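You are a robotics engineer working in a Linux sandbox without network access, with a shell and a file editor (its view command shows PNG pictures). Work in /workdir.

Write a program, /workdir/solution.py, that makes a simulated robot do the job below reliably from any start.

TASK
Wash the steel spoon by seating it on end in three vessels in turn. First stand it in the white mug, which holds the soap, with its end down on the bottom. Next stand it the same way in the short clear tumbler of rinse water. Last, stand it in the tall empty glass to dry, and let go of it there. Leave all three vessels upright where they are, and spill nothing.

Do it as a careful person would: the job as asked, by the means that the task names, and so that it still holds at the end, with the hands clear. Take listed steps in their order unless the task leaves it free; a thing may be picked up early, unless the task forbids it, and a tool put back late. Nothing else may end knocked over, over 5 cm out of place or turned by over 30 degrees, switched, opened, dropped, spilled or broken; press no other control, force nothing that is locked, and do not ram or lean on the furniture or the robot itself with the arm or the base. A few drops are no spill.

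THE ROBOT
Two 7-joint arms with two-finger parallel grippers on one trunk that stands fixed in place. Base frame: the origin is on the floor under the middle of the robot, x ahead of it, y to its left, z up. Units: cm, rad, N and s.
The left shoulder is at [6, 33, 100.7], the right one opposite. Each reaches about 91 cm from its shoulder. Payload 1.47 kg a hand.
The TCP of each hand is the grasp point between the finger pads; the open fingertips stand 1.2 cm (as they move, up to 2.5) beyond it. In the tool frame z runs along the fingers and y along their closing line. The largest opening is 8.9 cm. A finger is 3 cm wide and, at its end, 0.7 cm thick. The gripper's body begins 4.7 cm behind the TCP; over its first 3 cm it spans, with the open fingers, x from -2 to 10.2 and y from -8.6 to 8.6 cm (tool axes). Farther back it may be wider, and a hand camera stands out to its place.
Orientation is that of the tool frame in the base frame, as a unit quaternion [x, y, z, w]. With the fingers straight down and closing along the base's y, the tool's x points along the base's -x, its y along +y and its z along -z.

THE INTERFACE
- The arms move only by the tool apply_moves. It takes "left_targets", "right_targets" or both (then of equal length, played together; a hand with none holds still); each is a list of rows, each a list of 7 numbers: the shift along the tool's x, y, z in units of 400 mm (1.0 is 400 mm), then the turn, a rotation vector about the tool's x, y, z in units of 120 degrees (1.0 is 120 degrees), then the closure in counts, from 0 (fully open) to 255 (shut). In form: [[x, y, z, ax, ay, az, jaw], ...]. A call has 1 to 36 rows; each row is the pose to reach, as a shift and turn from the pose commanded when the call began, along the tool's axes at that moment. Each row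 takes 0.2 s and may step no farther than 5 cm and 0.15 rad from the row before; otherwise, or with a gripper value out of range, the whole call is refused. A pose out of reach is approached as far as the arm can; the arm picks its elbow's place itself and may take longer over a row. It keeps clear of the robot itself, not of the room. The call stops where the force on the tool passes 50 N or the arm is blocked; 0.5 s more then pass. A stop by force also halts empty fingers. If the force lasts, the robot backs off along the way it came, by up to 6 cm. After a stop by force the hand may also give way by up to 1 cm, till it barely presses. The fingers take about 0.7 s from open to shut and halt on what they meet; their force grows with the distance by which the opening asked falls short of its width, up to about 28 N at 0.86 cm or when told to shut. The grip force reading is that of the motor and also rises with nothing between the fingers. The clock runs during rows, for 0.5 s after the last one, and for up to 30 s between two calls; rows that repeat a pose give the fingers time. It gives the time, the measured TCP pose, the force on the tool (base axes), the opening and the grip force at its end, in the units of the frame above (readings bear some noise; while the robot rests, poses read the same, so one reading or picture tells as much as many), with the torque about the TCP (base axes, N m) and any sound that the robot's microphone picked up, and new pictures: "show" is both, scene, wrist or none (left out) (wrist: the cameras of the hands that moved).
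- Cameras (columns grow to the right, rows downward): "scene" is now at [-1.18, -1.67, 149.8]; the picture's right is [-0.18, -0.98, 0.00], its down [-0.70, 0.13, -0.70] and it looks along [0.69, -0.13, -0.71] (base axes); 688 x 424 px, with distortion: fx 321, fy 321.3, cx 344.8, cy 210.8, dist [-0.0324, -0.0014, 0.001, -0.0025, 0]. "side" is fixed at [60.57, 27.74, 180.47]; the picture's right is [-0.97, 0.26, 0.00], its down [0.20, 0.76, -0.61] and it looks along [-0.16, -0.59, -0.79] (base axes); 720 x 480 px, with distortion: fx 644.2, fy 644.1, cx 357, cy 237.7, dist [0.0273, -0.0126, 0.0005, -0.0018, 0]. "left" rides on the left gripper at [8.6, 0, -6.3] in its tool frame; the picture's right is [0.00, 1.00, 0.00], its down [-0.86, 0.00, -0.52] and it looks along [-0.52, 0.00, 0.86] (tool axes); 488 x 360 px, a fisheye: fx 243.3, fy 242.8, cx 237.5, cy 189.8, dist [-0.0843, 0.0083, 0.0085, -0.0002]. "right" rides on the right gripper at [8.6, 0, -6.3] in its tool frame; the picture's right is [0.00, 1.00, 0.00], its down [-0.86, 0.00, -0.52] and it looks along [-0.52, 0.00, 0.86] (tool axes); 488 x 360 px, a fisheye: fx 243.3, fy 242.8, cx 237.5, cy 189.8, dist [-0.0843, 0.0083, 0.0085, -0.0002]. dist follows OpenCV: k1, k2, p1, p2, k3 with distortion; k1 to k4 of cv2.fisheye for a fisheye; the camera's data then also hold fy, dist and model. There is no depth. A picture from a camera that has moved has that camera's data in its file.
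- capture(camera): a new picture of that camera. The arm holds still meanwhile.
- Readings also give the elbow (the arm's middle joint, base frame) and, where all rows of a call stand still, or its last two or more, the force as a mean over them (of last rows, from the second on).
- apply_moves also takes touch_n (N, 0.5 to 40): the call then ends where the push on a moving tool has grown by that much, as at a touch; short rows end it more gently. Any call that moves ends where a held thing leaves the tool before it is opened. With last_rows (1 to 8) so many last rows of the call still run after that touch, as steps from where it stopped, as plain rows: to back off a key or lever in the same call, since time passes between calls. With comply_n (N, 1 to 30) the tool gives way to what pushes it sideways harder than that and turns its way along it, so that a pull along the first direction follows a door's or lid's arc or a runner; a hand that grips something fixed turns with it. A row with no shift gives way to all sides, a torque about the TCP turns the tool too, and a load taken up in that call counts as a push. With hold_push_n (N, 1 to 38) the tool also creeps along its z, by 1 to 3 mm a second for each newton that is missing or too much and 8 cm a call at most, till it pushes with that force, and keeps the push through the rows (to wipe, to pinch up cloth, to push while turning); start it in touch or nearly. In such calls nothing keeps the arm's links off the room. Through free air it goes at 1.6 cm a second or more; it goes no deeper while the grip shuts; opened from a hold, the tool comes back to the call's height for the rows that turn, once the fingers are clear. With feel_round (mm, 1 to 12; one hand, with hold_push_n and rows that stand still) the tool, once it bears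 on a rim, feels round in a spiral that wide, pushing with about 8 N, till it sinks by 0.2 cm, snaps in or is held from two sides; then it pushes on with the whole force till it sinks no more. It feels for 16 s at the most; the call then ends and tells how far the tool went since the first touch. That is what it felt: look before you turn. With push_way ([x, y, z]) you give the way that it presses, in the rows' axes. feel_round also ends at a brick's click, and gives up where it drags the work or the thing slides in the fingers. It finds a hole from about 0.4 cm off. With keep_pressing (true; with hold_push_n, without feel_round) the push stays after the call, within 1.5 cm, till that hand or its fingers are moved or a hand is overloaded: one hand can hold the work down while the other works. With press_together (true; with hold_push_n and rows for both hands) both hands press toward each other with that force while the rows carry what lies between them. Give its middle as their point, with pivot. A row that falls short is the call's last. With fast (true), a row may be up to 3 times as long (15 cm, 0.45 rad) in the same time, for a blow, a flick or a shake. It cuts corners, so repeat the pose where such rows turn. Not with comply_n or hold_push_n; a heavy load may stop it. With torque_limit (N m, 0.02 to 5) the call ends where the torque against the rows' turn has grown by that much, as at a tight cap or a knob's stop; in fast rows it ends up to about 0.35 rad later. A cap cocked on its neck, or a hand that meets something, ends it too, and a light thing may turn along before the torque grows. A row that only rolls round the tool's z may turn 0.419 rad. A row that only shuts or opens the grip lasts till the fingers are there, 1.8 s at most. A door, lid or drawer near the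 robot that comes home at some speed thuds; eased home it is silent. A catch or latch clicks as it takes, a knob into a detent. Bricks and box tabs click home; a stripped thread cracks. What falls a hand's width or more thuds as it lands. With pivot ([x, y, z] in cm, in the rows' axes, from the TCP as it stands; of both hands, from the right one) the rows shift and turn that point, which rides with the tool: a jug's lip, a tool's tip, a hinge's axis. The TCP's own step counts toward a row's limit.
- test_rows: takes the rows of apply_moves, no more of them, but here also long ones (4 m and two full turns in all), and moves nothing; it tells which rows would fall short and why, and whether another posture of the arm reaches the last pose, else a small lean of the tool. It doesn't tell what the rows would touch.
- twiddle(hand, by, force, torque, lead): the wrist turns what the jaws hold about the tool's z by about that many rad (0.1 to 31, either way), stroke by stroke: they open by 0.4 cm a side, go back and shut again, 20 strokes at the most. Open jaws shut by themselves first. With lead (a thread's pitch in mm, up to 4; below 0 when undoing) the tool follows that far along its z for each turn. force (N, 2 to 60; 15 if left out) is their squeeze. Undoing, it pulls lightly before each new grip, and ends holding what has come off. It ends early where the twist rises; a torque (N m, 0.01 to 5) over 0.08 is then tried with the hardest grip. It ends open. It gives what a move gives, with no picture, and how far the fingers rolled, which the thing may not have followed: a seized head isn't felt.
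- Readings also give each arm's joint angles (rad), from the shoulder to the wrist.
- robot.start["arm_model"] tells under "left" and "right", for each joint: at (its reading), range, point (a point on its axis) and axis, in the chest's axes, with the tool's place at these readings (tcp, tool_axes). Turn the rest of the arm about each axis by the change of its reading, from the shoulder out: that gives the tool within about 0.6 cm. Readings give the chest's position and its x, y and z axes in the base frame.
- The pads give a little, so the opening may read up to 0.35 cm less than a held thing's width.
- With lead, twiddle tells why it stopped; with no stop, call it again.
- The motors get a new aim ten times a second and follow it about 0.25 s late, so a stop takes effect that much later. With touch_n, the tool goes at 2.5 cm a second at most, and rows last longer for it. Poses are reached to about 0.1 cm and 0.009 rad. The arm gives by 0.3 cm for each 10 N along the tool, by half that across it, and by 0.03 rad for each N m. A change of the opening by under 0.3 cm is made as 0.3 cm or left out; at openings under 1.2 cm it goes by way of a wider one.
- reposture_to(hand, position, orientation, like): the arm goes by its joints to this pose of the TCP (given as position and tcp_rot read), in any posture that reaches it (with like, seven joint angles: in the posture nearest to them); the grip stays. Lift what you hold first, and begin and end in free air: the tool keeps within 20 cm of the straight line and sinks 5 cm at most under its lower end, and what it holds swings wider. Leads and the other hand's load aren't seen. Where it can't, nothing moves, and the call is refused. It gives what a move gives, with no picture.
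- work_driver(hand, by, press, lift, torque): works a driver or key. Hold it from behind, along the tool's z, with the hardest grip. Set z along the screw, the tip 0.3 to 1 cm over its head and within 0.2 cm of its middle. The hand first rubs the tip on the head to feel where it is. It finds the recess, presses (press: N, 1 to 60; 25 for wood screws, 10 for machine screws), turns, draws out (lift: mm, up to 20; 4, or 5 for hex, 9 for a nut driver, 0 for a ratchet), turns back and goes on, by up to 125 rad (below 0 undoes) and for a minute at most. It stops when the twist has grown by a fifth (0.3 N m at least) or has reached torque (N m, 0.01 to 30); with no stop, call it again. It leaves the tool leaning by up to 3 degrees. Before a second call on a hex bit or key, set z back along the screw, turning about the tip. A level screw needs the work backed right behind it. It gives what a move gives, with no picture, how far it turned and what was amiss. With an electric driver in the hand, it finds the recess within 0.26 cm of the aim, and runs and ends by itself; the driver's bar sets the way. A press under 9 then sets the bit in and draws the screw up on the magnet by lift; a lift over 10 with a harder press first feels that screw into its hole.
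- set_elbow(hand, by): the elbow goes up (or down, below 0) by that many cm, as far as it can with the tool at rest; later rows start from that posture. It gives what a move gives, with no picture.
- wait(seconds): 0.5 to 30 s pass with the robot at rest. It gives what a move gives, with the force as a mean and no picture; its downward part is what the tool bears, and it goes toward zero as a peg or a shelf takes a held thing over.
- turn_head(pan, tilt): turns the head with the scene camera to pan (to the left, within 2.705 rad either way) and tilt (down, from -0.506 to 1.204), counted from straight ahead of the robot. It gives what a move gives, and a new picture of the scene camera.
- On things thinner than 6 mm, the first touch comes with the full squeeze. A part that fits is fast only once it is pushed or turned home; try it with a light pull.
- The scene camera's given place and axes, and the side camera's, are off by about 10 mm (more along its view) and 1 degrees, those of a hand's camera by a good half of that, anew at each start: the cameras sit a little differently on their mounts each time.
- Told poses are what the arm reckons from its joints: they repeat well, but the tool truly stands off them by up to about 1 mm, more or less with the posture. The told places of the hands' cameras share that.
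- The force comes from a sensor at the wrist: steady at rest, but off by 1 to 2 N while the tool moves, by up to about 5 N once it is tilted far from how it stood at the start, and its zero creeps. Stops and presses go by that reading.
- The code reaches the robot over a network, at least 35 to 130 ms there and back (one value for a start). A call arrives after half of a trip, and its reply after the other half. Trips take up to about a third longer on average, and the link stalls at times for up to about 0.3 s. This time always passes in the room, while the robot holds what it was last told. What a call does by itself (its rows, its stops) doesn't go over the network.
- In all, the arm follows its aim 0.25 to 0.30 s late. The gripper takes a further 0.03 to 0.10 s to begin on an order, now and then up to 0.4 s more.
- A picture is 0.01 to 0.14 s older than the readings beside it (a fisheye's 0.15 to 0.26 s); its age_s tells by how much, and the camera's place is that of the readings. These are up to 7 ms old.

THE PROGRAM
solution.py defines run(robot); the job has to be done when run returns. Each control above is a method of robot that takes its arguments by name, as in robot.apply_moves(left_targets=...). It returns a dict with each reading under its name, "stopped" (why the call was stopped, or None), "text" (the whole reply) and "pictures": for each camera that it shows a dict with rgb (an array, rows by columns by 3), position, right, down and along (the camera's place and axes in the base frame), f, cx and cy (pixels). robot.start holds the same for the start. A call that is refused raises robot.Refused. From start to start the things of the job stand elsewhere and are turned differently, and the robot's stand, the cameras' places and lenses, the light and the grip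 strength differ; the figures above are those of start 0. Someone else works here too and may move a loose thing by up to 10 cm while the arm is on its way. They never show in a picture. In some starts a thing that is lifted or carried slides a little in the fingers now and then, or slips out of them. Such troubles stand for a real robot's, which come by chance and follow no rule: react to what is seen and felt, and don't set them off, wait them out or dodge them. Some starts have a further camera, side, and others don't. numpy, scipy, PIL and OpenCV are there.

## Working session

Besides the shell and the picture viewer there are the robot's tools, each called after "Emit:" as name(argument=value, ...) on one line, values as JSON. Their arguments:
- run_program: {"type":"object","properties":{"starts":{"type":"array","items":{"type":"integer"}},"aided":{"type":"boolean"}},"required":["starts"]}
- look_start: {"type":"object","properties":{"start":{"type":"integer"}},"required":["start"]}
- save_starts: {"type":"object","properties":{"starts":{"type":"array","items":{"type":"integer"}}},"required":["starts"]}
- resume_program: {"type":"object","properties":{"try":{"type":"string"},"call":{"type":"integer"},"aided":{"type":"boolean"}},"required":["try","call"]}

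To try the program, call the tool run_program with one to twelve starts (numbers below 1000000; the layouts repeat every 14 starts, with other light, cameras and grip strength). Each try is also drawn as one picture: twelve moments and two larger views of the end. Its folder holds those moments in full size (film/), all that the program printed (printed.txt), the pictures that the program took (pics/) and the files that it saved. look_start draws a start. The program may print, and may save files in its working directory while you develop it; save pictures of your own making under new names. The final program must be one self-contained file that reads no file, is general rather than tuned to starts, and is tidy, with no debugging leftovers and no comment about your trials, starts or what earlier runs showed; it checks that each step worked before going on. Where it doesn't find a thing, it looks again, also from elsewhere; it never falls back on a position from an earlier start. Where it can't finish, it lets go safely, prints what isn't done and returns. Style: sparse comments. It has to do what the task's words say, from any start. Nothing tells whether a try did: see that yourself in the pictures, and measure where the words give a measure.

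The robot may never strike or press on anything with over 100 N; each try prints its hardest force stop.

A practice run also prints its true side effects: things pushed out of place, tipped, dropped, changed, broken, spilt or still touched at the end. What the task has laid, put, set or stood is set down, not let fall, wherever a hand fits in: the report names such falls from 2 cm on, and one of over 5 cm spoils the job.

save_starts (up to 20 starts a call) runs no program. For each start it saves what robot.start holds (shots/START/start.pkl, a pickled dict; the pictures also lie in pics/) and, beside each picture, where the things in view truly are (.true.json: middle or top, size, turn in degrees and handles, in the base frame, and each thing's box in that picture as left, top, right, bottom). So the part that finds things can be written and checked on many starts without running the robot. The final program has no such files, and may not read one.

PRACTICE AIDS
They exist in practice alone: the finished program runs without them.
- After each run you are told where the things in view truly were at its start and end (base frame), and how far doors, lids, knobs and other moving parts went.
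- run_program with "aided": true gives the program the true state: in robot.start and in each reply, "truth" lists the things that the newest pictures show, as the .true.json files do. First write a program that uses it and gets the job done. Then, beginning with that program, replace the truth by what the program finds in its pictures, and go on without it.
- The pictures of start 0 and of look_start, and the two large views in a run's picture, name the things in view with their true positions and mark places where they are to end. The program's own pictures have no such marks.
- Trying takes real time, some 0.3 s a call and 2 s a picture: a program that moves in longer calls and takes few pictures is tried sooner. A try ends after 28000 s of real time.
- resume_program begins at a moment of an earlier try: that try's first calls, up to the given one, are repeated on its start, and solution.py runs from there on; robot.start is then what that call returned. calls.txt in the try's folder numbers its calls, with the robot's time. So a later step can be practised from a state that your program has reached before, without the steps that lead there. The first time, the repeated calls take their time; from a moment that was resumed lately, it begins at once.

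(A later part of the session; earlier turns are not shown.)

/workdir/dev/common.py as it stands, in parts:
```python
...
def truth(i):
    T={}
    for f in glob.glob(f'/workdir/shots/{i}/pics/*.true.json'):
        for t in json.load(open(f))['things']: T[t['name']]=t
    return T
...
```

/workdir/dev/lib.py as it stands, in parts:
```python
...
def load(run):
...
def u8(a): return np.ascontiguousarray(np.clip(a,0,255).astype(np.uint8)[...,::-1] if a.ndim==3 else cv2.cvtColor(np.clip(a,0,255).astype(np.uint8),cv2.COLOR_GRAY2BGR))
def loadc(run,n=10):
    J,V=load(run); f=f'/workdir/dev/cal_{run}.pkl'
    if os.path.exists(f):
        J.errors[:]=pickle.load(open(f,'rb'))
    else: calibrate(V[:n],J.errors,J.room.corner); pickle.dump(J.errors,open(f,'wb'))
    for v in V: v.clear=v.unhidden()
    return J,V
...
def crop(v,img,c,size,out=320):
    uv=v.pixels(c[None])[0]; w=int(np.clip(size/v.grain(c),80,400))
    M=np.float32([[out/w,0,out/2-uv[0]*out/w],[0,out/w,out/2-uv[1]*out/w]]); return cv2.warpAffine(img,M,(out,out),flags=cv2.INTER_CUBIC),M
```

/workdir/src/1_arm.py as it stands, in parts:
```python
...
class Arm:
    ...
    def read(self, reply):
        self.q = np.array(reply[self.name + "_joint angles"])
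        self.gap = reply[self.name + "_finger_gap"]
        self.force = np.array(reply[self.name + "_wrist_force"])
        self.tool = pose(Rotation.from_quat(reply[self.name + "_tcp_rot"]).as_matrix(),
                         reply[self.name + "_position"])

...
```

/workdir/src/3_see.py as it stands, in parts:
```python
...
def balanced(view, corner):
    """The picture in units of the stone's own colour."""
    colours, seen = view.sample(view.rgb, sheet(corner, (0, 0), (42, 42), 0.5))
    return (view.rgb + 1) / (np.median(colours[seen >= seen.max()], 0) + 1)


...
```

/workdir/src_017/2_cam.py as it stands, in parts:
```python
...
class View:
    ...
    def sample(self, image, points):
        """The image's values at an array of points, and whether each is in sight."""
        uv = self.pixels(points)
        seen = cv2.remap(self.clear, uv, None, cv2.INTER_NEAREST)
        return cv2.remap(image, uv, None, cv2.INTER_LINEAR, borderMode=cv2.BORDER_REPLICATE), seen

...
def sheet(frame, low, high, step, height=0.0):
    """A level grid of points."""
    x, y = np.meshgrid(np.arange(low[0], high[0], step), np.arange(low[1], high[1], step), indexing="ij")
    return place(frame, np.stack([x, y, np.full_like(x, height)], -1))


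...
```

Emit:
run_program(starts=[40,41,42,43,44,45,46,47,49,51,52,53])

```text
start 40: the program ran to its end; ended at 251 s after 180 calls; force stops 0; side effects: none; picture: runs/019_start40/film.png
truly, at the start (base frame, cm): spoon middle [62.0, -4.0, 92.4], turned 180.0 degrees; mug middle [59.6, -30.8, 96.2], turned -176.0 degrees; tumbler middle [54.1, -17.0, 96.1], turned -166.0 degrees; tall glass middle [68.3, -14.4, 99.0], turned -48.0 degrees; black pot middle [55.6, 19.5, 96.8], turned -163.0 degrees
truly, at the end (base frame, cm): spoon middle [68.5, -12.4, 101.9], turned -107.0 degrees; mug middle [59.6, -30.8, 96.2], turned -176.0 degrees; tumbler middle [54.1, -17.0, 96.1], turned -166.0 degrees; tall glass middle [68.3, -14.4, 99.0], turned -48.0 degrees; black pot middle [55.6, 19.5, 96.8], turned -163.0 degrees; lid middle [81.2, -28.0, 111.7], turned -158.0 degrees; colander middle [80.3, 16.5, 98.5], turned -148.0 degrees; dishwasher program dial middle [44.5, 0.0, 79.5], turned to 0.0 degrees (shut 0.0, open 240.0); dishwasher power button middle [45.4, 6.0, 78.9], slid to -0.0 (shut 0.0, open 0.2)
truly, parts that move: dishwasher program dial turns from 0 (shut) to 240 (open) degrees: 0 at the start, 0 to 0 on the way, 0 at the end; dishwasher power button slides from 0 (shut) to 2 (open) mm: -0 at the start, -0 to -0 on the way, -0 at the end; dishwasher start button slides from 0 (shut) to 2 (open) mm: -0 at the start, -0 to -0 on the way, -0 at the end; far dish cupboard door turns from 0 (shut) to 88 (open) degrees: 0 at the start, 0 to 0 on the way, 0 at the end; near dish cupboard door turns from 0 (shut) to 105 (open) degrees: 0 at the start, 0 to 0 on the way, 0 at the end; upper light switch turns from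 0 (shut) to 36 (open) degrees: 36 at the start, 36 to 36 on the way, 36 at the end
  posture off 102 [ 0.43  0.01 -0.42 -0.    0.01 -0.01 -0.02] [-0.18 -0.03  0.75  1.99  1.46 -0.32 -2.23]
REFUSED 103 reposture_to it found no way there; nothing moved
real 856 cpu 44

start 41: the program ran to its end; ended at 662 s after 452 calls; force stops 0; side effects: none; picture: runs/019_start41/film.png
truly, at the start (base frame, cm): spoon middle [57.0, -9.0, 92.4], turned -180.0 degrees; mug middle [53.5, -33.4, 96.2], turned -98.0 degrees; tumbler middle [40.3, -36.5, 96.1], turned -84.0 degrees; tall glass middle [58.4, -19.7, 99.0], turned 169.0 degrees; black pot middle [50.6, 14.5, 96.8], turned -163.0 degrees
truly, at the end (base frame, cm): spoon middle [58.7, -18.2, 101.8], turned -111.0 degrees; mug middle [53.5, -33.4, 96.2], turned -98.0 degrees; tumbler middle [40.3, -36.5, 96.1], turned -84.0 degrees; tall glass middle [58.4, -19.7, 99.0], turned 169.0 degrees; black pot middle [50.6, 14.5, 96.8], turned -163.0 degrees; lid middle [76.2, -33.0, 111.7], turned -158.0 degrees; colander middle [75.3, 11.5, 98.5], turned -148.0 degrees; dressing bottle middle [76.2, -33.0, 101.9], turned -158.0 degrees
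truly, parts that move: dishwasher program dial turns from 0 (shut) to 240 (open) degrees: 0 at the start, 0 to 0 on the way, 0 at the end; dishwasher power button slides from 0 (shut) to 2 (open) mm: -0 at the start, -0 to -0 on the way, -0 at the end; far dish cupboard door turns from 0 (shut) to 88 (open) degrees: 0 at the start, 0 to 0 on the way, 0 at the end
  posture off 26 [-0.26  0.    0.25 -0.    0.01  0.   -0.01] [ 0.54 -0.06 -0.27  1.52  0.11  1.54 -2.28]
Setback: the fingers did not get the spoon.
  posture off 104 [ 0.25 -0.   -0.24  0.   -0.   -0.   -0.  ] [ 0.85 -0.03 -0.46  1.3   0.13  1.45 -0.02]
  posture off 134 [ 0.51  0.01 -0.5   0.01 -0.02 -0.    0.01] [-0.58 -0.03  0.99  1.26 -0.26  1.55 -1.36]
  posture off 135 [ 0.3   0.01 -0.29  0.01 -0.02 -0.01  0.01] [-0.39 -0.05  0.74  1.42  0.02  1.42 -0.92]
Setback: no place for the right camera.
Setback: no place for the right camera.
Setback: no clear way for the right arm.
Setback: no clear way for the right arm.
Setback: no clear way for the right arm.
Setback: no clear way for the right arm.
  posture off 234 [-0.33  0.01  0.32 -0.01  0.02  0.01 -0.01] [ 1.24 -0.03 -0.48  1.5   0.    1.1  -0.04]
REFUSED 353 reposture_to it found no way there; nothing moved
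real 2075 cpu 132

start 42: the program ran to its end; ended at 338 s after 239 calls; force stops 0; side effects: none; picture: runs/019_start42/film.png
truly, at the start (base frame, cm): spoon middle [68.9, -17.5, 92.4], turned -6.0 degrees; mug middle [48.5, -27.3, 96.2], turned 85.0 degrees; tumbler middle [47.4, -12.6, 96.1], turned -142.0 degrees; tall glass middle [65.6, -30.2, 99.0], turned 143.0 degrees; black pot middle [55.6, 19.5, 96.8], turned -163.0 degrees
truly, at the end (base frame, cm): spoon middle [64.7, -28.4, 102.0], turned -80.0 degrees; mug middle [48.5, -27.3, 96.2], turned 85.0 degrees; tumbler middle [47.4, -12.6, 96.1], turned -142.0 degrees; tall glass middle [65.6, -30.2, 99.0], turned 143.0 degrees; black pot middle [55.6, 19.5, 96.8], turned -163.0 degrees; lid middle [81.2, -28.0, 111.7], turned -158.0 degrees; colander middle [80.3, 16.5, 98.5], turned -148.0 degrees
truly, parts that move: dishwasher program dial turns from 0 (shut) to 240 (open) degrees: 0 at the start, 0 to 0 on the way, 0 at the end; dishwasher power button slides from 0 (shut) to 2 (open) mm: -0 at the start, -0 to -0 on the way, -0 at the end; lower light switch turns from 0 (shut) to 36 (open) degrees: 36 at the start, 36 to 36 on the way, 36 at the end; upper light switch turns from 0 (shut) to 36 (open) degrees: 36 at the start, 36 to 36 on the way, 36 at the end
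  ! 64 apply_moves 87.5 ['stopped in row 15 (right hand): the held thing left the tool; the commanded pose is now the measured one']
Setback: the spoon slipped out.
REFUSED 208 reposture_to it found no way there; nothing moved
real 1047 cpu 56

start 43: the program ran to its end; ended at 1122 s after 870 calls; force stops 0; side effects: none; picture: runs/019_start43/film.png
truly, at the start (base frame, cm): spoon middle [62.0, -9.0, 92.4], turned 180.0 degrees; mug middle [48.6, -31.1, 96.2], turned 97.0 degrees; tumbler middle [54.5, -17.5, 96.1], turned -70.0 degrees; tall glass middle [64.2, -36.8, 99.0], turned 179.0 degrees; black pot middle [55.6, 14.5, 96.8], turned -163.0 degrees
truly, at the end (base frame, cm): spoon middle [62.0, -3.1, 92.4], turned -173.0 degrees; mug middle [48.6, -31.1, 96.2], turned 97.0 degrees; tumbler middle [54.5, -17.5, 96.1], turned -70.0 degrees; tall glass middle [64.2, -36.8, 99.0], turned 179.0 degrees; black pot middle [55.6, 14.5, 96.8], turned -163.0 degrees; colander middle [80.3, 11.5, 98.5], turned -148.0 degrees; lid middle [81.2, -33.0, 111.7], turned -158.0 degrees; dishwasher power button middle [45.4, 1.0, 78.9], slid to -0.0 (shut 0.0, open 0.2); dishwasher program dial middle [44.5, -5.0, 79.5], turned to 0.0 degrees (shut 0.0, open 240.0); lid middle [88.0, -17.0, 100.9], turned 180.0 degrees; dressing bottle middle [81.2, -33.0, 101.9], turned -158.0 degrees; parsley jar middle [88.0, -17.0, 96.4], turned 180.0 degrees
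truly, parts that move: dishwasher program dial turns from 0 (shut) to 240 (open) degrees: 0 at the start, 0 to 0 on the way, 0 at the end; dishwasher power button slides from 0 (shut) to 2 (open) mm: -0 at the start, -0 to -0 on the way, -0 at the end; near dish cupboard door turns from 0 (shut) to 105 (open) degrees: 0 at the start, 0 to 0 on the way, 0 at the end; upper light switch turns from 0 (shut) to 36 (open) degrees: 36 at the start, 36 to 36 on the way, 36 at the end; lower light switch turns from 0 (shut) to 36 (open) degrees: 36 at the start, 36 to 36 on the way, 36 at the end
n get at the spoon.
  posture off 379 [-0.28  0.01  0.29 -0.   -0.02  0.    0.01] [-0.02  0.05  0.17  1.32  0.01  1.5   0.33]
Setback: no hand can get at the spoon.
Setback: no hand can get at the spoon.
  posture off 486 [ 0.27  0.   -0.27 -0.    0.    0.    0.  ] [ 0.45  0.   -0.37  1.38  0.39  1.68 -0.04]
Setback: no hand can get at the spoon.
Setback: no hand can get at the spoon.
Setback: no hand can get at the spoon.
Setback: no hand can get at the spoon.
Setback: no hand can get at the spoon.
Setback: no hand can get at the spoon.
Setback: no hand can get at the spoon.
Setback: no hand can get at the spoon.
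  posture off 855 [ 0.34 -0.   -0.34 -0.    0.    0.   -0.01] [-0.45  0.01  0.98  1.43 -0.3   1.44  1.27]
Setback: no hand can get at the spoon.
Not done: standing the spoon in the mug.
Not done: standing the spoon in the tumbler.
Not done: standing the spoon in the tall glass.
real 3523 cpu 257

start 44: the program ran to its end; ended at 1135 s after 929 calls; force stops 0; side effects: none; picture: runs/019_start44/film.png
truly, at the start (base frame, cm): spoon middle [67.0, -4.0, 92.4], turned 180.0 degrees; mug middle [69.2, -33.1, 96.2], turned -13.0 degrees; tumbler middle [59.9, -20.3, 96.1], turned -9.0 degrees; tall glass middle [75.8, -13.6, 99.0], turned -122.0 degrees; black pot middle [60.6, 19.5, 96.8], turned -163.0 degrees
truly, at the end (base frame, cm): spoon middle [64.1, 5.3, 92.4], turned 179.0 degrees; mug middle [69.2, -33.1, 96.2], turned -13.0 degrees; tumbler middle [59.9, -20.3, 96.1], turned -9.0 degrees; tall glass middle [75.8, -13.6, 99.0], turned -122.0 degrees; black pot middle [60.6, 19.5, 96.8], turned -163.0 degrees; colander middle [85.3, 16.5, 98.5], turned -148.0 degrees; lid middle [86.2, -28.0, 111.7], turned -158.0 degrees; dishwasher program dial middle [49.5, 0.0, 79.5], turned to 0.0 degrees (shut 0.0, open 240.0); dressing bottle middle [86.2, -28.0, 101.9], turned -158.0 degrees
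truly, parts that move: dishwasher program dial turns from 0 (shut) to 240 (open) degrees: 0 at the start, 0 to 0 on the way, 0 at the end; upper light switch turns from 0 (shut) to 36 (open) degrees: 36 at the start, 36 to 36 on the way, 36 at the end
Setback: the fingers did not get the spoon.
Setback: no hand can get at the spoon.
Setback: no hand can get at the spoon.
Setback: no hand can get at the spoon.
Setback: no hand can get at the spoon.
Setback: no hand can get at the spoon.
Setback: no hand can get at the spoon.
Setback: no hand can get at the spoon.
Setback: no hand can get at the spoon.
Setback: no hand can get at the spoon.
Setback: no hand can get at the spoon.
Setback: no hand can get at the spoon.
Setback: no hand can get at the spoon.
Setback: no hand can get at the spoon.
Setback: no hand can get at the spoon.
Setback: no hand can get at the spoon.
Setback: no hand can get at the spoon.
Setback: no hand can get at the spoon.
Not done: standing the spoon in the mug.
Not done: standing the spoon in the tumbler.
Not done: standing the spoon in the tall glass.
real 3521 cpu 239

start 45: the program ran to its end; ended at 279 s after 195 calls; force stops 0; side effects: none; picture: runs/019_start45/film.png
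truly, at the start (base frame, cm): spoon middle [82.3, 14.1, 92.4], turned -173.0 degrees; mug middle [67.7, -9.8, 96.2], turned -5.0 degrees; tumbler middle [64.2, 10.2, 96.1], turned -94.0 degrees; tall glass middle [82.8, 2.4, 99.0], turned 53.0 degrees
truly, at the end (base frame, cm): spoon middle [82.0, 0.5, 101.9], turned 59.0 degrees; mug middle [67.7, -9.8, 96.2], turned -5.0 degrees; tumbler middle [64.2, 10.2, 96.1], turned -94.0 degrees; tall glass middle [82.8, 2.4, 99.0], turned 53.0 degrees; black pot middle [70.6, 44.5, 96.8], turned -163.0 degrees; dishwasher power button middle [60.4, 31.0, 78.9], slid to -0.0 (shut 0.0, open 0.2); dishwasher program dial middle [59.5, 25.0, 79.5], turned to 0.0 degrees (shut 0.0, open 240.0); colander middle [95.3, 41.5, 98.5], turned -148.0 degrees
truly, parts that move: dishwasher program dial turns from 0 (shut) to 240 (open) degrees: 0 at the start, 0 to 0 on the way, 0 at the end; dishwasher power button slides from 0 (shut) to 2 (open) mm: -0 at the start, -0 to -0 on the way, -0 at the end; dishwasher start button slides from 0 (shut) to 2 (open) mm: -0 at the start, -0 to -0 on the way, -0 at the end
  posture off 185 [ 0.03 -0.01 -0.06  0.06 -0.26  0.    0.27] [ 1.54  0.42 -0.96  1.5   1.   -0.22 -1.67]
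real 884 cpu 44

start 46: the program ran to its end; ended at 294 s after 222 calls; force stops 0; side effects: none; picture: runs/019_start46/film.png
truly, at the start (base frame, cm): spoon middle [65.4, -23.5, 92.4], turned -13.0 degrees; mug middle [51.3, -37.1, 96.2], turned 101.0 degrees; tumbler middle [44.7, -13.1, 96.1], turned 27.0 degrees; tall glass middle [64.8, -35.2, 99.0], turned 157.0 degrees; black pot middle [50.6, 14.5, 96.8], turned -163.0 degrees
truly, at the end (base frame, cm): spoon middle [66.2, -34.1, 101.8], turned -130.0 degrees; mug middle [51.3, -37.1, 96.2], turned 101.0 degrees; tumbler middle [44.7, -13.1, 96.1], turned 27.0 degrees; tall glass middle [64.8, -35.2, 99.0], turned 158.0 degrees; black pot middle [50.6, 14.5, 96.8], turned -163.0 degrees; colander middle [75.3, 11.5, 98.5], turned -148.0 degrees; lid middle [76.2, -33.0, 111.7], turned -158.0 degrees; dishwasher power button middle [40.4, 1.0, 78.9], slid to -0.0 (shut 0.0, open 0.2); dressing bottle middle [76.2, -33.0, 101.9], turned -158.0 degrees; dishwasher program dial middle [39.5, -5.0, 79.5], turned to 0.0 degrees (shut 0.0, open 240.0); lid middle [83.0, -17.0, 100.9], turned 180.0 degrees; dishwasher start button middle [40.4, -33.0, 78.9], slid to -0.0 (shut 0.0, open 0.2)
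truly, parts that move: dishwasher program dial turns from 0 (shut) to 240 (open) degrees: 0 at the start, 0 to 0 on the way, 0 at the end; dishwasher power button slides from 0 (shut) to 2 (open) mm: -0 at the start, -0 to -0 on the way, -0 at the end; dishwasher start button slides from 0 (shut) to 2 (open) mm: -0 at the start, -0 to -0 on the way, -0 at the end; upper light switch turns from 0 (shut) to 36 (open) degrees: 36 at the start, 36 to 36 on the way, 36 at the end

real 983 cpu 52

start 47: the program ran to its end; ended at 290 s after 201 calls; force stops 0; side effects: none; picture: runs/019_start47/film.png
truly, at the start (base frame, cm): spoon middle [62.0, -4.0, 92.4], turned 180.0 degrees; mug middle [62.1, -33.5, 96.2], turned -19.0 degrees; tumbler middle [56.1, -19.6, 96.1], turned 170.0 degrees; tall glass middle [71.0, -13.8, 99.0], turned 174.0 degrees; black pot middle [55.6, 19.5, 96.8], turned -163.0 degrees
truly, at the end (base frame, cm): spoon middle [71.7, -12.0, 101.9], turned -106.0 degrees; mug middle [62.1, -33.5, 96.2], turned -19.0 degrees; tumbler middle [56.1, -19.6, 96.1], turned 170.0 degrees; tall glass middle [71.0, -13.8, 99.0], turned 174.0 degrees; black pot middle [55.6, 19.5, 96.8], turned -163.0 degrees; lid middle [81.2, -28.0, 111.7], turned -158.0 degrees; dishwasher program dial middle [44.5, 0.0, 79.5], turned to 0.0 degrees (shut 0.0, open 240.0); dishwasher power button middle [45.4, 6.0, 78.9], slid to -0.0 (shut 0.0, open 0.2); dressing bottle middle [81.2, -28.0, 101.9], turned -158.0 degrees; colander middle [80.3, 16.5, 98.5], turned -148.0 degrees
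truly, parts that move: dishwasher program dial turns from 0 (shut) to 240 (open) degrees: 0 at the start, 0 to 0 on the way, 0 at the end; dishwasher power button slides from 0 (shut) to 2 (open) mm: -0 at the start, -0 to -0 on the way, -0 at the end; near dish cupboard door turns from 0 (shut) to 105 (open) degrees: 0 at the start, 0 to 0 on the way, 0 at the end; dishwasher start button slides from 0 (shut) to 2 (open) mm: -0 at the start, -0 to -0 on the way, -0 at the end
  posture off 82 [ 0.29  0.   -0.29  0.01  0.06 -0.01 -0.06] [ 0.47  0.03 -0.25  1.63 -0.99 -0.14 -1.37]
real 942 cpu 41

start 49: the program ran to its end; ended at 392 s after 277 calls; force stops 0; side effects: none; picture: runs/019_start49/film.png
truly, at the start (base frame, cm): spoon middle [62.0, -4.0, 92.4], turned 180.0 degrees; mug middle [53.7, -32.9, 96.2], turned 132.0 degrees; tumbler middle [56.8, -18.8, 96.1], turned -145.0 degrees; tall glass middle [77.2, -15.6, 99.0], turned 6.0 degrees; black pot middle [55.6, 19.5, 96.8], turned -163.0 degrees
truly, at the end (base frame, cm): spoon middle [74.8, -15.9, 101.9], turned -1.0 degrees; mug middle [53.7, -32.9, 96.2], turned 132.0 degrees; tumbler middle [56.8, -18.8, 96.1], turned -145.0 degrees; tall glass middle [77.2, -15.6, 99.0], turned 6.0 degrees; black pot middle [55.6, 19.5, 96.8], turned -163.0 degrees; colander middle [80.3, 16.5, 98.5], turned -148.0 degrees; lid middle [81.2, -28.0, 111.7], turned -158.0 degrees; dressing bottle middle [81.2, -28.0, 101.9], turned -158.0 degrees; dishwasher power button middle [45.4, 6.0, 78.9], slid to -0.0 (shut 0.0, open 0.2); dishwasher program dial middle [44.5, 0.0, 79.5], turned to 0.0 degrees (shut 0.0, open 240.0); lid middle [88.0, -12.0, 100.9], turned 180.0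 degrees
truly, parts that move: dishwasher program dial turns from 0 (shut) to 240 (open) degrees: 0 at the start, 0 to 0 on the way, 0 at the end; dishwasher power button slides from 0 (shut) to 2 (open) mm: -0 at the start, -0 to -0 on the way, -0 at the end; far dish cupboard door turns from 0 (shut) to 88 (open) degrees: 0 at the start, 0 to 0 on the way, 0 at the end; near dish cupboard door turns from 0 (shut) to 105 (open) degrees: 0 at the start, 0 to 0 on the way, 0 at the end
Setback: the fingers did not get the spoon.
  posture off 86 [-0.47 -0.    0.47 -0.   -0.    0.    0.  ] [ 1.33  0.01 -0.82  1.4   0.09  1.51 -2.54]
Setback: the spoon has shifted in the fingers.
  posture off 165 [ 0.29  0.01 -0.28  0.   -0.01 -0.01  0.01] [-1.08 -0.02  1.17  1.38  0.84  1.55  1.97]
  ! 254 apply_moves 353.4 ['left hand out of reach, approached as far as the arm can: row 5 (row 5: the arm is stretched; short by 0.5 cm and 0.087 rad)']
real 1270 cpu 67

start 51: the program ran to its end; ended at 265 s after 183 calls; force stops 0; side effects: none; picture: runs/019_start51/film.png
truly, at the start (base frame, cm): spoon middle [71.7, -9.7, 92.4], turned 0.0 degrees; mug middle [49.4, -34.9, 96.2], turned 72.0 degrees; tumbler middle [56.2, -20.8, 96.1], turned -136.0 degrees; tall glass middle [63.5, -34.1, 99.0], turned 121.0 degrees; pink dishcloth middle [46.7, 64.7, 92.8], its own corners [[50.3, 69.4, 92.2], [49.8, 69.7, 92.6], [48.4, 71.2, 92.6], [50.4, 69.6, 93.7]], 28% lying open
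truly, at the end (base frame, cm): spoon middle [62.3, -35.9, 101.9], turned 47.0 degrees; mug middle [49.4, -34.9, 96.2], turned 72.0 degrees; tumbler middle [56.2, -20.8, 96.1], turned -136.0 degrees; tall glass middle [63.5, -34.1, 99.0], turned 121.0 degrees; black pot middle [55.6, 14.5, 96.8], turned -163.0 degrees; lid middle [81.2, -33.0, 111.7], turned -158.0 degrees; dressing bottle middle [81.2, -33.0, 101.9], turned -158.0 degrees; dishwasher program dial middle [44.5, -5.0, 79.5], turned to 0.0 degrees (shut 0.0, open 240.0); colander middle [80.3, 11.5, 98.5], turned -148.0 degrees
truly, parts that move: dishwasher program dial turns from 0 (shut) to 240 (open) degrees: 0 at the start, 0 to 0 on the way, 0 at the end; far dish cupboard door turns from 0 (shut) to 88 (open) degrees: 0 at the start, 0 to 0 on the way, 0 at the end; upper light switch turns from 0 (shut) to 36 (open) degrees: 36 at the start, 36 to 36 on the way, 36 at the end
  posture off 38 [ 0.28 -0.   -0.29  0.    0.02 -0.   -0.01] [-0.04  0.04  0.18  1.45  0.01  1.48 -1.35]
  posture off 39 [ 0.41 -0.   -0.42  0.01  0.01 -0.   -0.  ] [-0.18  0.02  0.3   1.54  0.01  1.36 -0.64]
  posture off 40 [ 0.27  0.   -0.27 -0.   -0.    0.    0.  ] [-0.04  0.    0.15  1.58  0.01  1.3  -0.29]
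  posture off 41 [ 0.54  0.   -0.54  0.   -0.01 -0.    0.  ] [-0.32 -0.01  0.42  1.63  0.01  1.25  0.07]
  posture off 101 [ 0.29  0.01 -0.29 -0.   -0.01 -0.01  0.  ] [-0.38 -0.03  0.61  1.82  1.72  0.57  0.8 ]
  posture off 102 [ 0.44  0.   -0.44 -0.   -0.01 -0.01  0.  ] [-0.6  -0.02  0.68  1.83  1.41  1.04  0.52]
real 859 cpu 43

start 52: the program ran to its end; ended at 453 s after 313 calls; force stops 0; side effects: none; picture: runs/019_start52/film.png
truly, at the start (base frame, cm): spoon middle [66.0, -5.1, 92.4], turned 2.0 degrees; mug middle [53.7, -24.6, 96.2], turned -106.0 degrees; tumbler middle [50.5, -6.5, 96.1], turned 88.0 degrees; tall glass middle [73.8, -16.7, 99.0], turned 146.0 degrees; black pot middle [60.6, 19.5, 96.8], turned -163.0 degrees
truly, at the end (base frame, cm): spoon middle [72.8, -18.5, 101.9], turned 62.0 degrees; mug middle [53.7, -24.6, 96.2], turned -106.0 degrees; tumbler middle [50.5, -6.5, 96.1], turned 88.0 degrees; tall glass middle [73.8, -16.7, 99.0], turned 146.0 degrees; black pot middle [60.6, 19.5, 96.8], turned -163.0 degrees; lid middle [86.2, -28.0, 111.7], turned -158.0 degrees; dishwasher program dial middle [49.5, 0.0, 79.5], turned to 0.0 degrees (shut 0.0, open 240.0); dishwasher power button middle [50.4, 6.0, 78.9], slid to -0.0 (shut 0.0, open 0.2); dressing bottle middle [86.2, -28.0, 101.9], turned -158.0 degrees; dishwasher start button middle [50.4, -28.0, 78.9], slid to -0.0 (shut 0.0, open 0.2); colander middle [85.3, 16.5, 98.5], turned -148.0 degrees
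truly, parts that move: dishwasher program dial turns from 0 (shut) to 240 (open) degrees: 0 at the start, 0 to 0 on the way, 0 at the end; dishwasher power button slides from 0 (shut) to 2 (open) mm: -0 at the start, -0 to -0 on the way, -0 at the end; dishwasher start button slides from 0 (shut) to 2 (open) mm: -0 at the start, -0 to -0 on the way, -0 at the end; near dish cupboard door turns from 0 (shut) to 105 (open) degrees: 0 at the start, 0 to 0 on the way, 0 at the end
Setback: the fingers did not get the spoon.
  posture off 113 [ 0.28  0.02 -0.26  0.   -0.03 -0.02  0.02] [-1.12 -0.05  1.31  1.58  0.71  1.14 -1.99]
real 1467 cpu 77

start 53: the program ran to its end; ended at 266 s after 190 calls; force stops 0; side effects: none; picture: runs/019_start53/film.png
truly, at the start (base frame, cm): spoon middle [56.5, -8.3, 92.4], turned -179.0 degrees; mug middle [63.6, -31.5, 96.2], turned -63.0 degrees; tumbler middle [56.3, -17.7, 96.1], turned -114.0 degrees; tall glass middle [74.4, -17.7, 99.0], turned -88.0 degrees; black pot middle [55.6, 19.5, 96.8], turned -163.0 degrees
truly, at the end (base frame, cm): spoon middle [75.0, -16.0, 101.8], turned -108.0 degrees; mug middle [63.6, -31.5, 96.2], turned -63.0 degrees; tumbler middle [56.3, -17.7, 96.1], turned -114.0 degrees; tall glass middle [74.4, -17.7, 99.0], turned -88.0 degrees; black pot middle [55.6, 19.5, 96.8], turned -163.0 degrees; colander middle [80.3, 16.5, 98.5], turned -148.0 degrees; dishwasher power button middle [45.4, 6.0, 78.9], slid to -0.0 (shut 0.0, open 0.2); dishwasher start button middle [45.4, -28.0, 78.9], slid to -0.0 (shut 0.0, open 0.2); dishwasher program dial middle [44.5, 0.0, 79.5], turned to 0.0 degrees (shut 0.0, open 240.0); lid middle [81.2, -28.0, 111.7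], turned -158.0 degrees
truly, parts that move: dishwasher program dial turns from 0 (shut) to 240 (open) degrees: 0 at the start, 0 to 0 on the way, 0 at the end; dishwasher power button slides from 0 (shut) to 2 (open) mm: -0 at the start, -0 to -0 on the way, -0 at the end; dishwasher start button slides from 0 (shut) to 2 (open) mm: -0 at the start, -0 to -0 on the way, -0 at the end; far dish cupboard door turns from 0 (shut) to 88 (open) degrees: 0 at the start, 0 to 0 on the way, 0 at the end

real 893 cpu 45
```

```bash
cd /workdir/runs; for i in 43 44; do echo "=== $i"; grep -v "rings\|light\|cap\|rolls\|calibration\|lying\|rim\|posture" 019_start$i/out.txt | cut -c1-150 | head -22; done;  echo == 41; grep -v "rings\|light\|cap\|rolls\|calibration\|lying\|rim\|posture\|room" 019_start41/out.txt | cut -c1-130; for i in 42 49 52; do echo "=== $i"; grep  "spoon\|pick\|pull\|gap\|held\|Setb" 019_start$i/out.txt | cut -c1-120 | head -12; done; grep -h standing 019*/out.txt | tr '\n' ' '
```

```text
=== 43
[53] room [ 42.38 -43.12] 0.0 [ 48.73 -33.02] [ 54.48 -17.57] [ 64.03 -37.02]
[53] spoon 0.58 [61.99 -9.04 92.75] [-1.    0.    0.01] 1.0
[53] picker 4.76 left [-0.2   0.03 -0.98 10.18 -0.06  2.76]
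[61] still there 0.34 0.15
[64] touched -0.06
[67] still there 0.14 2.82
[67] gap 2.8
Setback: the fingers did not get the spoon.
[118] room [ 42.38 -43.12] 0.0 [ 48.78 -32.97] [ 54.48 -17.32] [ 64.13 -37.02]
[118] spoon 0.51 [62.03 -3.12 92.78] [-0.99 -0.12 -0.01] 0.97
Setback: no hand can get at the spoon.
[160] room [ 42.38 -43.12] 0.0 [ 48.73 -33.02] [ 54.48 -17.37] [ 64.13 -37.07]
[160] spoon 0.52 [61.96 -3.13 92.77] [-0.99 -0.12  0.01] 0.97
Setback: no hand can get at the spoon.
[204] room [ 42.38 -43.12] 0.0 [ 48.73 -33.02] [ 54.53 -17.37] [ 64.28 -36.97]
[204] spoon 0.51 [62.02 -3.11 92.78] [-0.99 -0.12 -0.  ] 0.97
Setback: no hand can get at the spoon.
[251] room [ 42.38 -43.12] 0.0 [ 48.78 -33.07] [ 54.48 -17.37] [ 64.18 -37.02]
[251] spoon 0.51 [61.96 -3.11 92.75] [-0.99 -0.12  0.  ] 0.98
Setback: no hand can get at the spoon.
[296] room [ 42.38 -43.12] 0.0 [ 48.73 -33.02] [ 54.43 -17.37] [ 64.03 -36.97]
[296] spoon 0.48 [62.   -3.14 92.8 ] [-0.99 -0.12  0.  ] 0.96
=== 44
[49] room [ 47.38 -37.88] 0.0 [ 67.28 -32.92] [ 59.88 -20.27] [ 75.58 -13.67]
[49] spoon 0.56 [66.93 -4.02 92.75] [-1.    0.    0.01] 1.0
[49] picker 5.15 left [-0.38  0.02 -0.92  9.06 -0.05  2.91]
[57] still there 0.39 0.37
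[60] touched 0.1
[63] still there 0.07 8.68
[63] gap 2.81
Setback: the fingers did not get the spoon.
[114] room [ 47.38 -37.88] 0.0 [ 67.28 -32.92] [ 59.83 -20.22] [ 75.53 -13.62]
[114] spoon 0.41 [63.99  5.11 92.84] [-1.    0.03  0.  ] 0.94
Setback: no hand can get at the spoon.
[164] room [ 47.38 -37.88] 0.0 [ 67.23 -32.87] [ 59.83 -20.17] [ 75.53 -13.62]
[164] spoon 0.4 [64.02  5.11 92.93] [-1.    0.03  0.  ] 0.96
Setback: no hand can get at the spoon.
[213] room [ 47.38 -37.88] 0.0 [ 67.28 -32.87] [ 59.88 -20.17] [ 75.53 -13.62]
[213] spoon 0.4 [64.09  5.23 92.83] [-1.    0.02 -0.  ] 0.98
Setback: no hand can get at the spoon.
[262] room [ 47.38 -37.88] 0.0 [ 67.28 -32.92] [ 59.78 -20.17] [ 75.58 -13.67]
[262] spoon 0.38 [64.08  5.11 92.84] [-1.    0.03  0.  ] 0.94
Setback: no hand can get at the spoon.
[314] room [ 47.38 -37.88] 0.0 [ 67.28 -32.92] [ 59.88 -20.27] [ 75.53 -13.62]
[314] spoon 0.41 [64.08  5.1  92.82] [-1.    0.02  0.01] 0.94
== 41
[51] spoon 0.51 [57.03 -9.04 92.75] [-1.   -0.    0.01] 1.0
[51] picker 4.52 left [-0.2   0.02 -0.98 10.18 -0.04  2.76]
[58] still there 0.37 0.3
[61] touched 0.21
[64] still there 0.09 2.49
[64] gap 2.81
Setback: the fingers did not get the spoon.
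[114] spoon 0.39 [ 63.82 -11.6   92.81] [-1.   -0.06  0.  ] 0.96
[114] picker 4.85 right [-0.   -0.27 -0.96  8.5   0.39  2.4 ]
[121] still there 0.33 0.11
[124] touched 0.11
[127] still there 0.45 0.1
[129] gap 0.89
[130] meeting 4.84 [13.94 39.59 18.28 30.1  29.91 16.48]
[150] held 0.48 0.71 [ 8.84 -0.15  1.71] 0.89
[153] taken 0.36 0.89 [-2.8 -1.4  1.1] [-0.03  0.05  0.06]
[155] dip mug 0.92 left [ 0.53  0.67  0.82  1.12 -1.6   0.77 -1.85]
[179] held 0.54 0.76 [ 2.38  0.53 -0.01] 0.36
[182] bottom 0.16 stopped in row 14 (l [0.3 1.6 4.2]
[187] dip tumbler 0.1 left [ 0.69  0.6   0.89  1.27 -1.72  0.96 -1.7 ]
Setback: no place for the right camera.
[187] dip tumbler 0.1 left [ 0.69  0.6   0.89  1.27 -1.72  0.96 -1.7 ]
Setback: no place for the right camera.
[187] dip tumbler 0.1 left [ 0.69  0.6   0.89  1.27 -1.72  0.96 -1.7 ]
[212] held 0.7 1.63 [ 2.41 -0.77 -0.1 ] 0.36
[215] bottom 0.12 stopped in row 14 (l [0.2 1.3 3.5]
[220] dip tall glass 1.89 left [ 0.28  0.52  0.94  1.2  -1.37  0.9  -2.05]
Setback: no clear way for the right arm.
[220] dip tall glass 1.89 left [ 0.28  0.52  0.94  1.2  -1.37  0.9  -2.05]
Setback: no clear way for the right arm.
[220] dip tall glass 1.89 left [ 0.28  0.52  0.94  1.2  -1.37  0.9  -2.05]
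Setback: no clear way for the right arm.
[220] dip tall glass 1.89 left [ 0.28  0.52  0.94  1.2  -1.37  0.9  -2.05]
Setback: no clear way for the right arm.
[281] spoon 0.55 [ 61.08 -10.25  92.79] [0.95 0.3  0.  ] 0.97
[281] picker 4.4 right [-0.   -0.25 -0.97 10.51  0.36  2.42]
[293] still there 0.5 0.07
[296] touched -0.17
[299] still there 0.58 0.17
[301] gap 0.72
[302] meeting 5.36 [22.79 35.58 26.1   6.65 25.87 24.3 ]
[335] held 0.56 0.52 [10.7   0.07  1.64] 0.72
[338] taken 0.4 0.72 [-0.4 -0.3  4.9] [ 0.02 -0.1   0.03]
[340] dip mug 0.5 left [-1.7  -0.71  2.24  1.07  1.08  0.63  2.48]
[367] held 0.5 0.59 [ 1.9  -0.19  0.18] 0.36
[370] bottom -0.0 stopped in row 14 (l [-0.1  0.8  2.5]
[375] dip tumbler 0.13 left [-1.44 -0.53  2.33  1.32  0.96  0.44  2.49]
[394] held 0.46 0.36 [1.88 0.09 0.13] 0.36
[397] bottom -0.03 stopped in row 16 (l [-0.4  0.6  2.4]
[402] dip tall glass 1.23 left [-1.5  -0.62  1.85  1.27  1.05  0.68  2.61]
[428] held 0.68 0.37 [ 2.04 -0.11  0.32] 0.36
[431] bottom 0.16 stopped in row 14 (l [-0.3  0.4  2.7]
[445] standing [0.31 0.6 ]
=== 42
[47] spoon 0.53 [ 68.96 -17.42  92.77] [ 1.  -0.1  0. ] 1.0
[47] picker 5.93 right [ 0.19 -0.06 -0.98 10.83  0.1   2.74]
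[63] gap 0.68
  ! 64 apply_moves 87.5 ['stopped in row 15 (right hand): the held thing left the tool; the commanded pose is now the me
Setback: the spoon slipped out.
[113] spoon 0.5 [ 68.85 -16.99  92.79] [ 1.   -0.06  0.  ] 1.0
[113] picker 5.7 right [ 0.19 -0.03 -0.98 10.83  0.05  2.72]
[131] gap 0.68
[146] held 0.5 0.25 [10.85 -0.18  2.04] 0.68
[168] held 0.46 0.74 [ 2.32 -0.18 -0.27] 0.34
[192] held 0.55 1.04 [ 2.29 -0.69 -0.33] 0.3
[216] held 0.55 0.73 [ 1.93 -0.31 -0.61] 0.3
=== 49
[47] spoon 0.54 [61.98 -4.02 92.75] [-1.    0.    0.01] 1.0
[47] picker 4.27 left [-0.2   0.05 -0.98  9.19 -0.09  2.76]
[60] gap 2.81
Setback: the fingers did not get the spoon.
[113] spoon 0.47 [ 64.75 -13.14  92.77] [-0.89  0.45  0.  ] 1.0
[113] picker 6.86 right [-0.    0.04 -1.    9.51 -0.07  2.5 ]
[139] gap 0.8
[161] held 0.45 5.12 [9.14 0.05 2.52] 0.8
Setback: the spoon has shifted in the fingers.
[184] held 0.53 0.16 [9.21 0.03 2.56] 0.8
[209] held 0.54 1.4 [ 2.19 -0.03  0.32] 0.3
[231] held 0.63 1.17 [1.92 0.23 0.26] 0.3
=== 52
[46] spoon 0.52 [66.   -5.11 92.77] [1.   0.04 0.01] 1.0
[46] picker 4.08 left [ 0.37  0.03 -0.93 10.96 -0.07  2.87]
[59] gap 2.8
Setback: the fingers did not get the spoon.
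[108] spoon 0.57 [68.97 -0.71 92.8 ] [1.   0.06 0.  ] 0.96
[108] pull 7.43 left [-2.   -3.46  0.  ] [ 0.67  0.32 -0.68]
[181] spoon 0.54 [67.15 -2.61 92.68] [ 1.   -0.01  0.  ] 0.97
[181] picker 6.9 right [ 0.19 -0.25 -0.95 10.84  0.46  2.76]
[201] gap 0.67
[221] held 0.46 0.25 [10.91  0.2   1.93] 0.67
[243] held 0.62 0.5 [ 2.04 -0.33  0.14] 0.36
[265] held 0.63 0.44 [ 1.99 -0.29  0.14] 0.31
[171] standing [0.65 0.38] [445] standing [0.31 0.6 ] [233] standing [ 0.35 -0.07] Not done: standing the spoon in the mug. Not done: standing the spoon in the tumbler. Not done: standing the spoon in the tall glass. Not done: standing the spoon in the mug. Not done: standing the spoon in the tumbler. Not done: standing the spoon in the tall glass. [190] standing [1.   0.49] [213] standing [0.12 0.51] [195] standing [0.14 0.02] [273] standing [0.25 0.52] [176] standing [0.49 0.41] [307] standing [0.16 0.15] [183] standing [-0.    0.22] 
```

```bash
cd /workdir/dev; cat > e52.py <<'E'
from lib import *
ims=[]
for i,c in ((43,(62,-3.1,92.4)),(44,(64.1,5.3,92.4))):
    log,notes=pickle.load(open(f'/workdir/runs/019_start{i}/log.pkl','rb')); pickle.dump((log[:220],[n for n in notes if n[0]<220]),open(f'/workdir/runs/019_start{i}/log.pkl','wb')); del log
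    J,V=loadc(f'019_start{i}'); n=[x[0] for x in J.notes if x[1]=='survey'][-1]
    vs=[v for v in V if v.n<=n][-10:]
    ims.append(np.hstack([crop(v,u8(v.rgb),np.array(c)+[0,4,0],45,360)[0] for v in (vs[0],vs[3],vs[7],vs[9])]))
cv2.imwrite('m0.png',np.vstack(ims))
E
python3 e52.py
```

```text
(no output)
```

View /workdir/dev/m0.png

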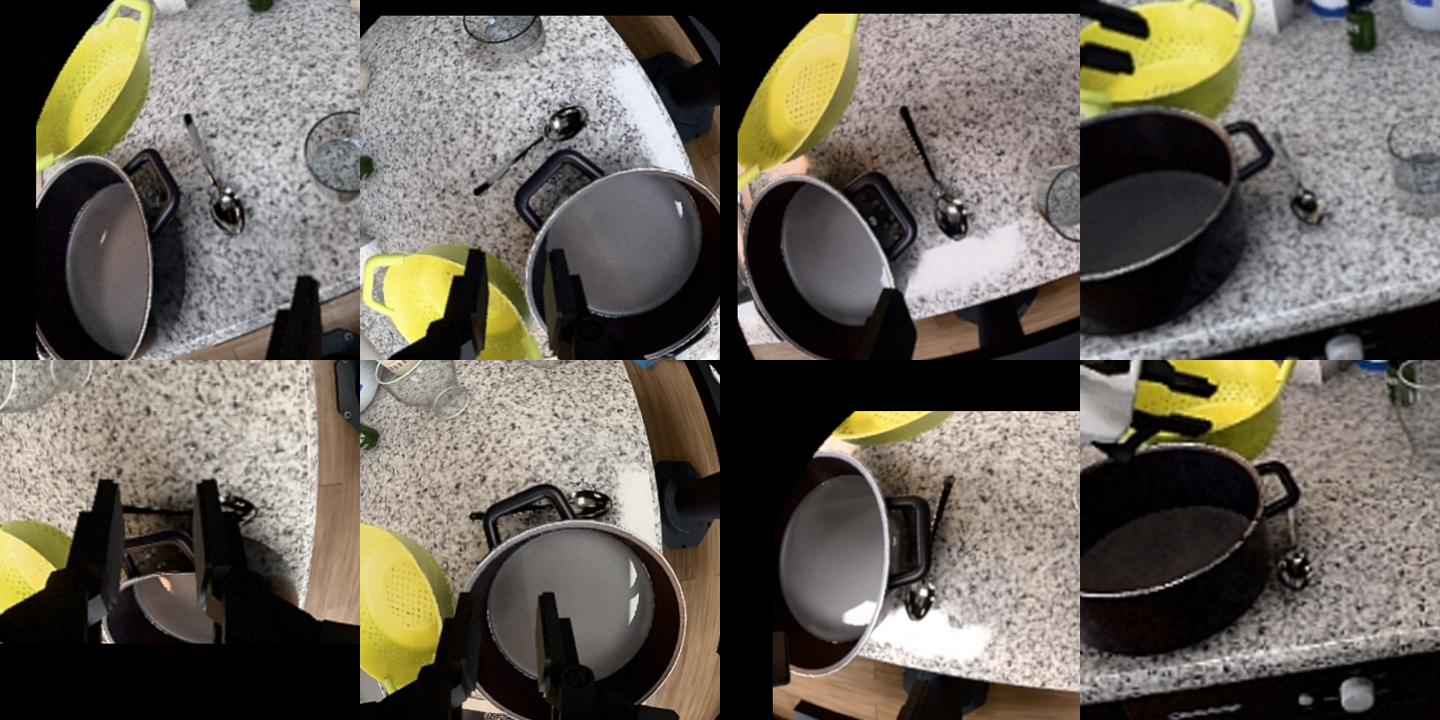

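```bash
cd /workdir/dev; cat > e53.py <<'E'
import glob,re,numpy as np
for f in sorted(glob.glob('/workdir/runs/0[01][0-9]_*/out.txt')):
    t=open(f).read(); L=t.split('\n'); sp=[]
    for l in L:
        if re.match(r'\[\d+\] gap 0',l) or re.match(r'\[\d+\] pull',l): break
        if re.match(r'\[\d+\] spoon',l): sp.append(np.array(re.findall(r'-?\d+\.\d*',l),float))
    if len(sp)>1:
        d=sp[1][1:3]-sp[0][1:3]; a=np.angle((sp[1][4]+1j*sp[1][5])/(sp[0][4]+1j*sp[0][5]),deg=True)
        print(f.split('/')[-2],d.round(1),np.hypot(*d).round(1),round(a))
E
python3 e53.py; cat e39.py; python3 - <<'E'
from common import *
for i in (0,5,9):
    T=truth(i)
    for n in ('black pot','colander'): print(i,T.get(n))
E
cat > e54.py <<'E'
from lib import *
rows=[]
for run in ('017_start33','019_start44'):
    J,V=loadc(run); n=[x[0] for x in J.notes if x[1]=='survey'][0]; vs=[v for v in V if v.n<=n]; row=[]
    for h in (9,10.6,13):
        g=sheet(J.room.corner,(-6,32),(58,78),.14,h); tot=0;w=0
        for v in vs:
            c,s=v.sample(np.float32(balanced(v,J.room.corner)),g); tot=tot+c*s[...,None]; w=w+s
        im=u8(150*tot/(w[...,None]+1e-3))
        for u in range(0,58,10):
            for y in range(40,78,10): cv2.circle(im,(int((y-32)/.14),int((u+6)/.14)),2,(0,0,255),-1)
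        row.append(im)
    rows.append(np.hstack(row))
cv2.imwrite('m0.png',np.vstack(rows))
E
python3 e54.py
```

```text
008_start20 [-4.5 -0. ] 4.5 76
008_start23 [-2.2  0. ] 2.2 -45
014_start1 [0.1 0. ] 0.1 0
014_start2 [ -0.1 -40. ] 40.1 171
015_start11 [-5.8 -3.4] 6.7 2
015_start4 [-7.8  2.3] 8.1 0
015_start6 [ 3.4 -4.5] 5.7 -4
017_start28 [7.3 3.1] 7.9 4
017_start29 [6.7 1.2] 6.8 -1
017_start30 [-8.3  3.1] 8.9 5
017_start39 [ 7.5 -2.3] 7.8 -1
019_start41 [ 6.8 -2.6] 7.3 3
019_start43 [0.  5.9] 5.9 7
019_start44 [-2.9  9.1] 9.6 -2
019_start49 [ 2.8 -9.1] 9.5 -27
019_start52 [3.  4.4] 5.3 1
from lib import *; from slim import slim
log=slim()['015_start6']; _,notes=pickle.load(open('../runs/015_start6/log.pkl','rb'))
fit=[k['fit'] for n,t,k in notes if t=='held' and n==210][0]
def mk(log,n,i):
    W=Washer(Fake(log[0][2])); T=truth(i%14)
    for a in W.arms.values(): a.read(log[n][2])
    R=W.room=Room(pose(at=off(i)+[42,-38,91.5])); R.vessels={v:tpos(T,v) for v in VESSELS}; R.surveyed=True
    R.clutter=[(*R.point(x,y,0)[:2],*p) for x,y in ((13.2,57),(38.8,54.3)) for p in PAN]+[(*R.point(39.2,10,0)[:2],*BOTTLE)]
    return W
if __name__=='__main__':
    W=mk(log,213,6); l,r=W.arms.values(); r.spoon=inv(r.tool)@l.tool@fit
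    for a in W.arms.values(): a.read(log[215][2])
    G=W.dipping_grips()
    for h in G: print(h,[(g[:3,2].round(1).tolist(),round(c,1),round(float(grip_room(inv(r.spoon),g)),1),round(float(grip_room(inv(fit),g)),1)) for g,c in G[h]][::2])
    print(inv(r.spoon)); print(inv(fit))
0 {'name': 'black pot', 'centre': [55.6, 19.5, 96.8], 'size': [24.6, 32.9, 10.6], 'yaw': -163.0, 'tilt': 0, 'foot_top_z': [91.5, 102.1], 'handles': [[51.2, 34.0, 100.2], [60.0, 4.9, 100.2]], 'box': [258, 176, 403, 294]}
0 None
5 {'name': 'black pot', 'centre': [55.6, 19.5, 96.8], 'size': [24.6, 32.9, 10.6], 'yaw': -163.0, 'tilt': 0, 'foot_top_z': [91.5, 102.1], 'handles': [[51.2, 34.0, 100.2], [60.0, 4.9, 100.2]], 'box': [228, 172, 384, 293]}
5 None
9 {'name': 'black pot', 'centre': [55.6, 14.5, 96.8], 'size': [24.6, 32.9, 10.6], 'yaw': -163.0, 'tilt': 0, 'foot_top_z': [91.5, 102.1], 'handles': [[51.2, 29.0, 100.2], [60.0, 0.0, 100.2]], 'box': [243, 173, 395, 294]}
9 None
```

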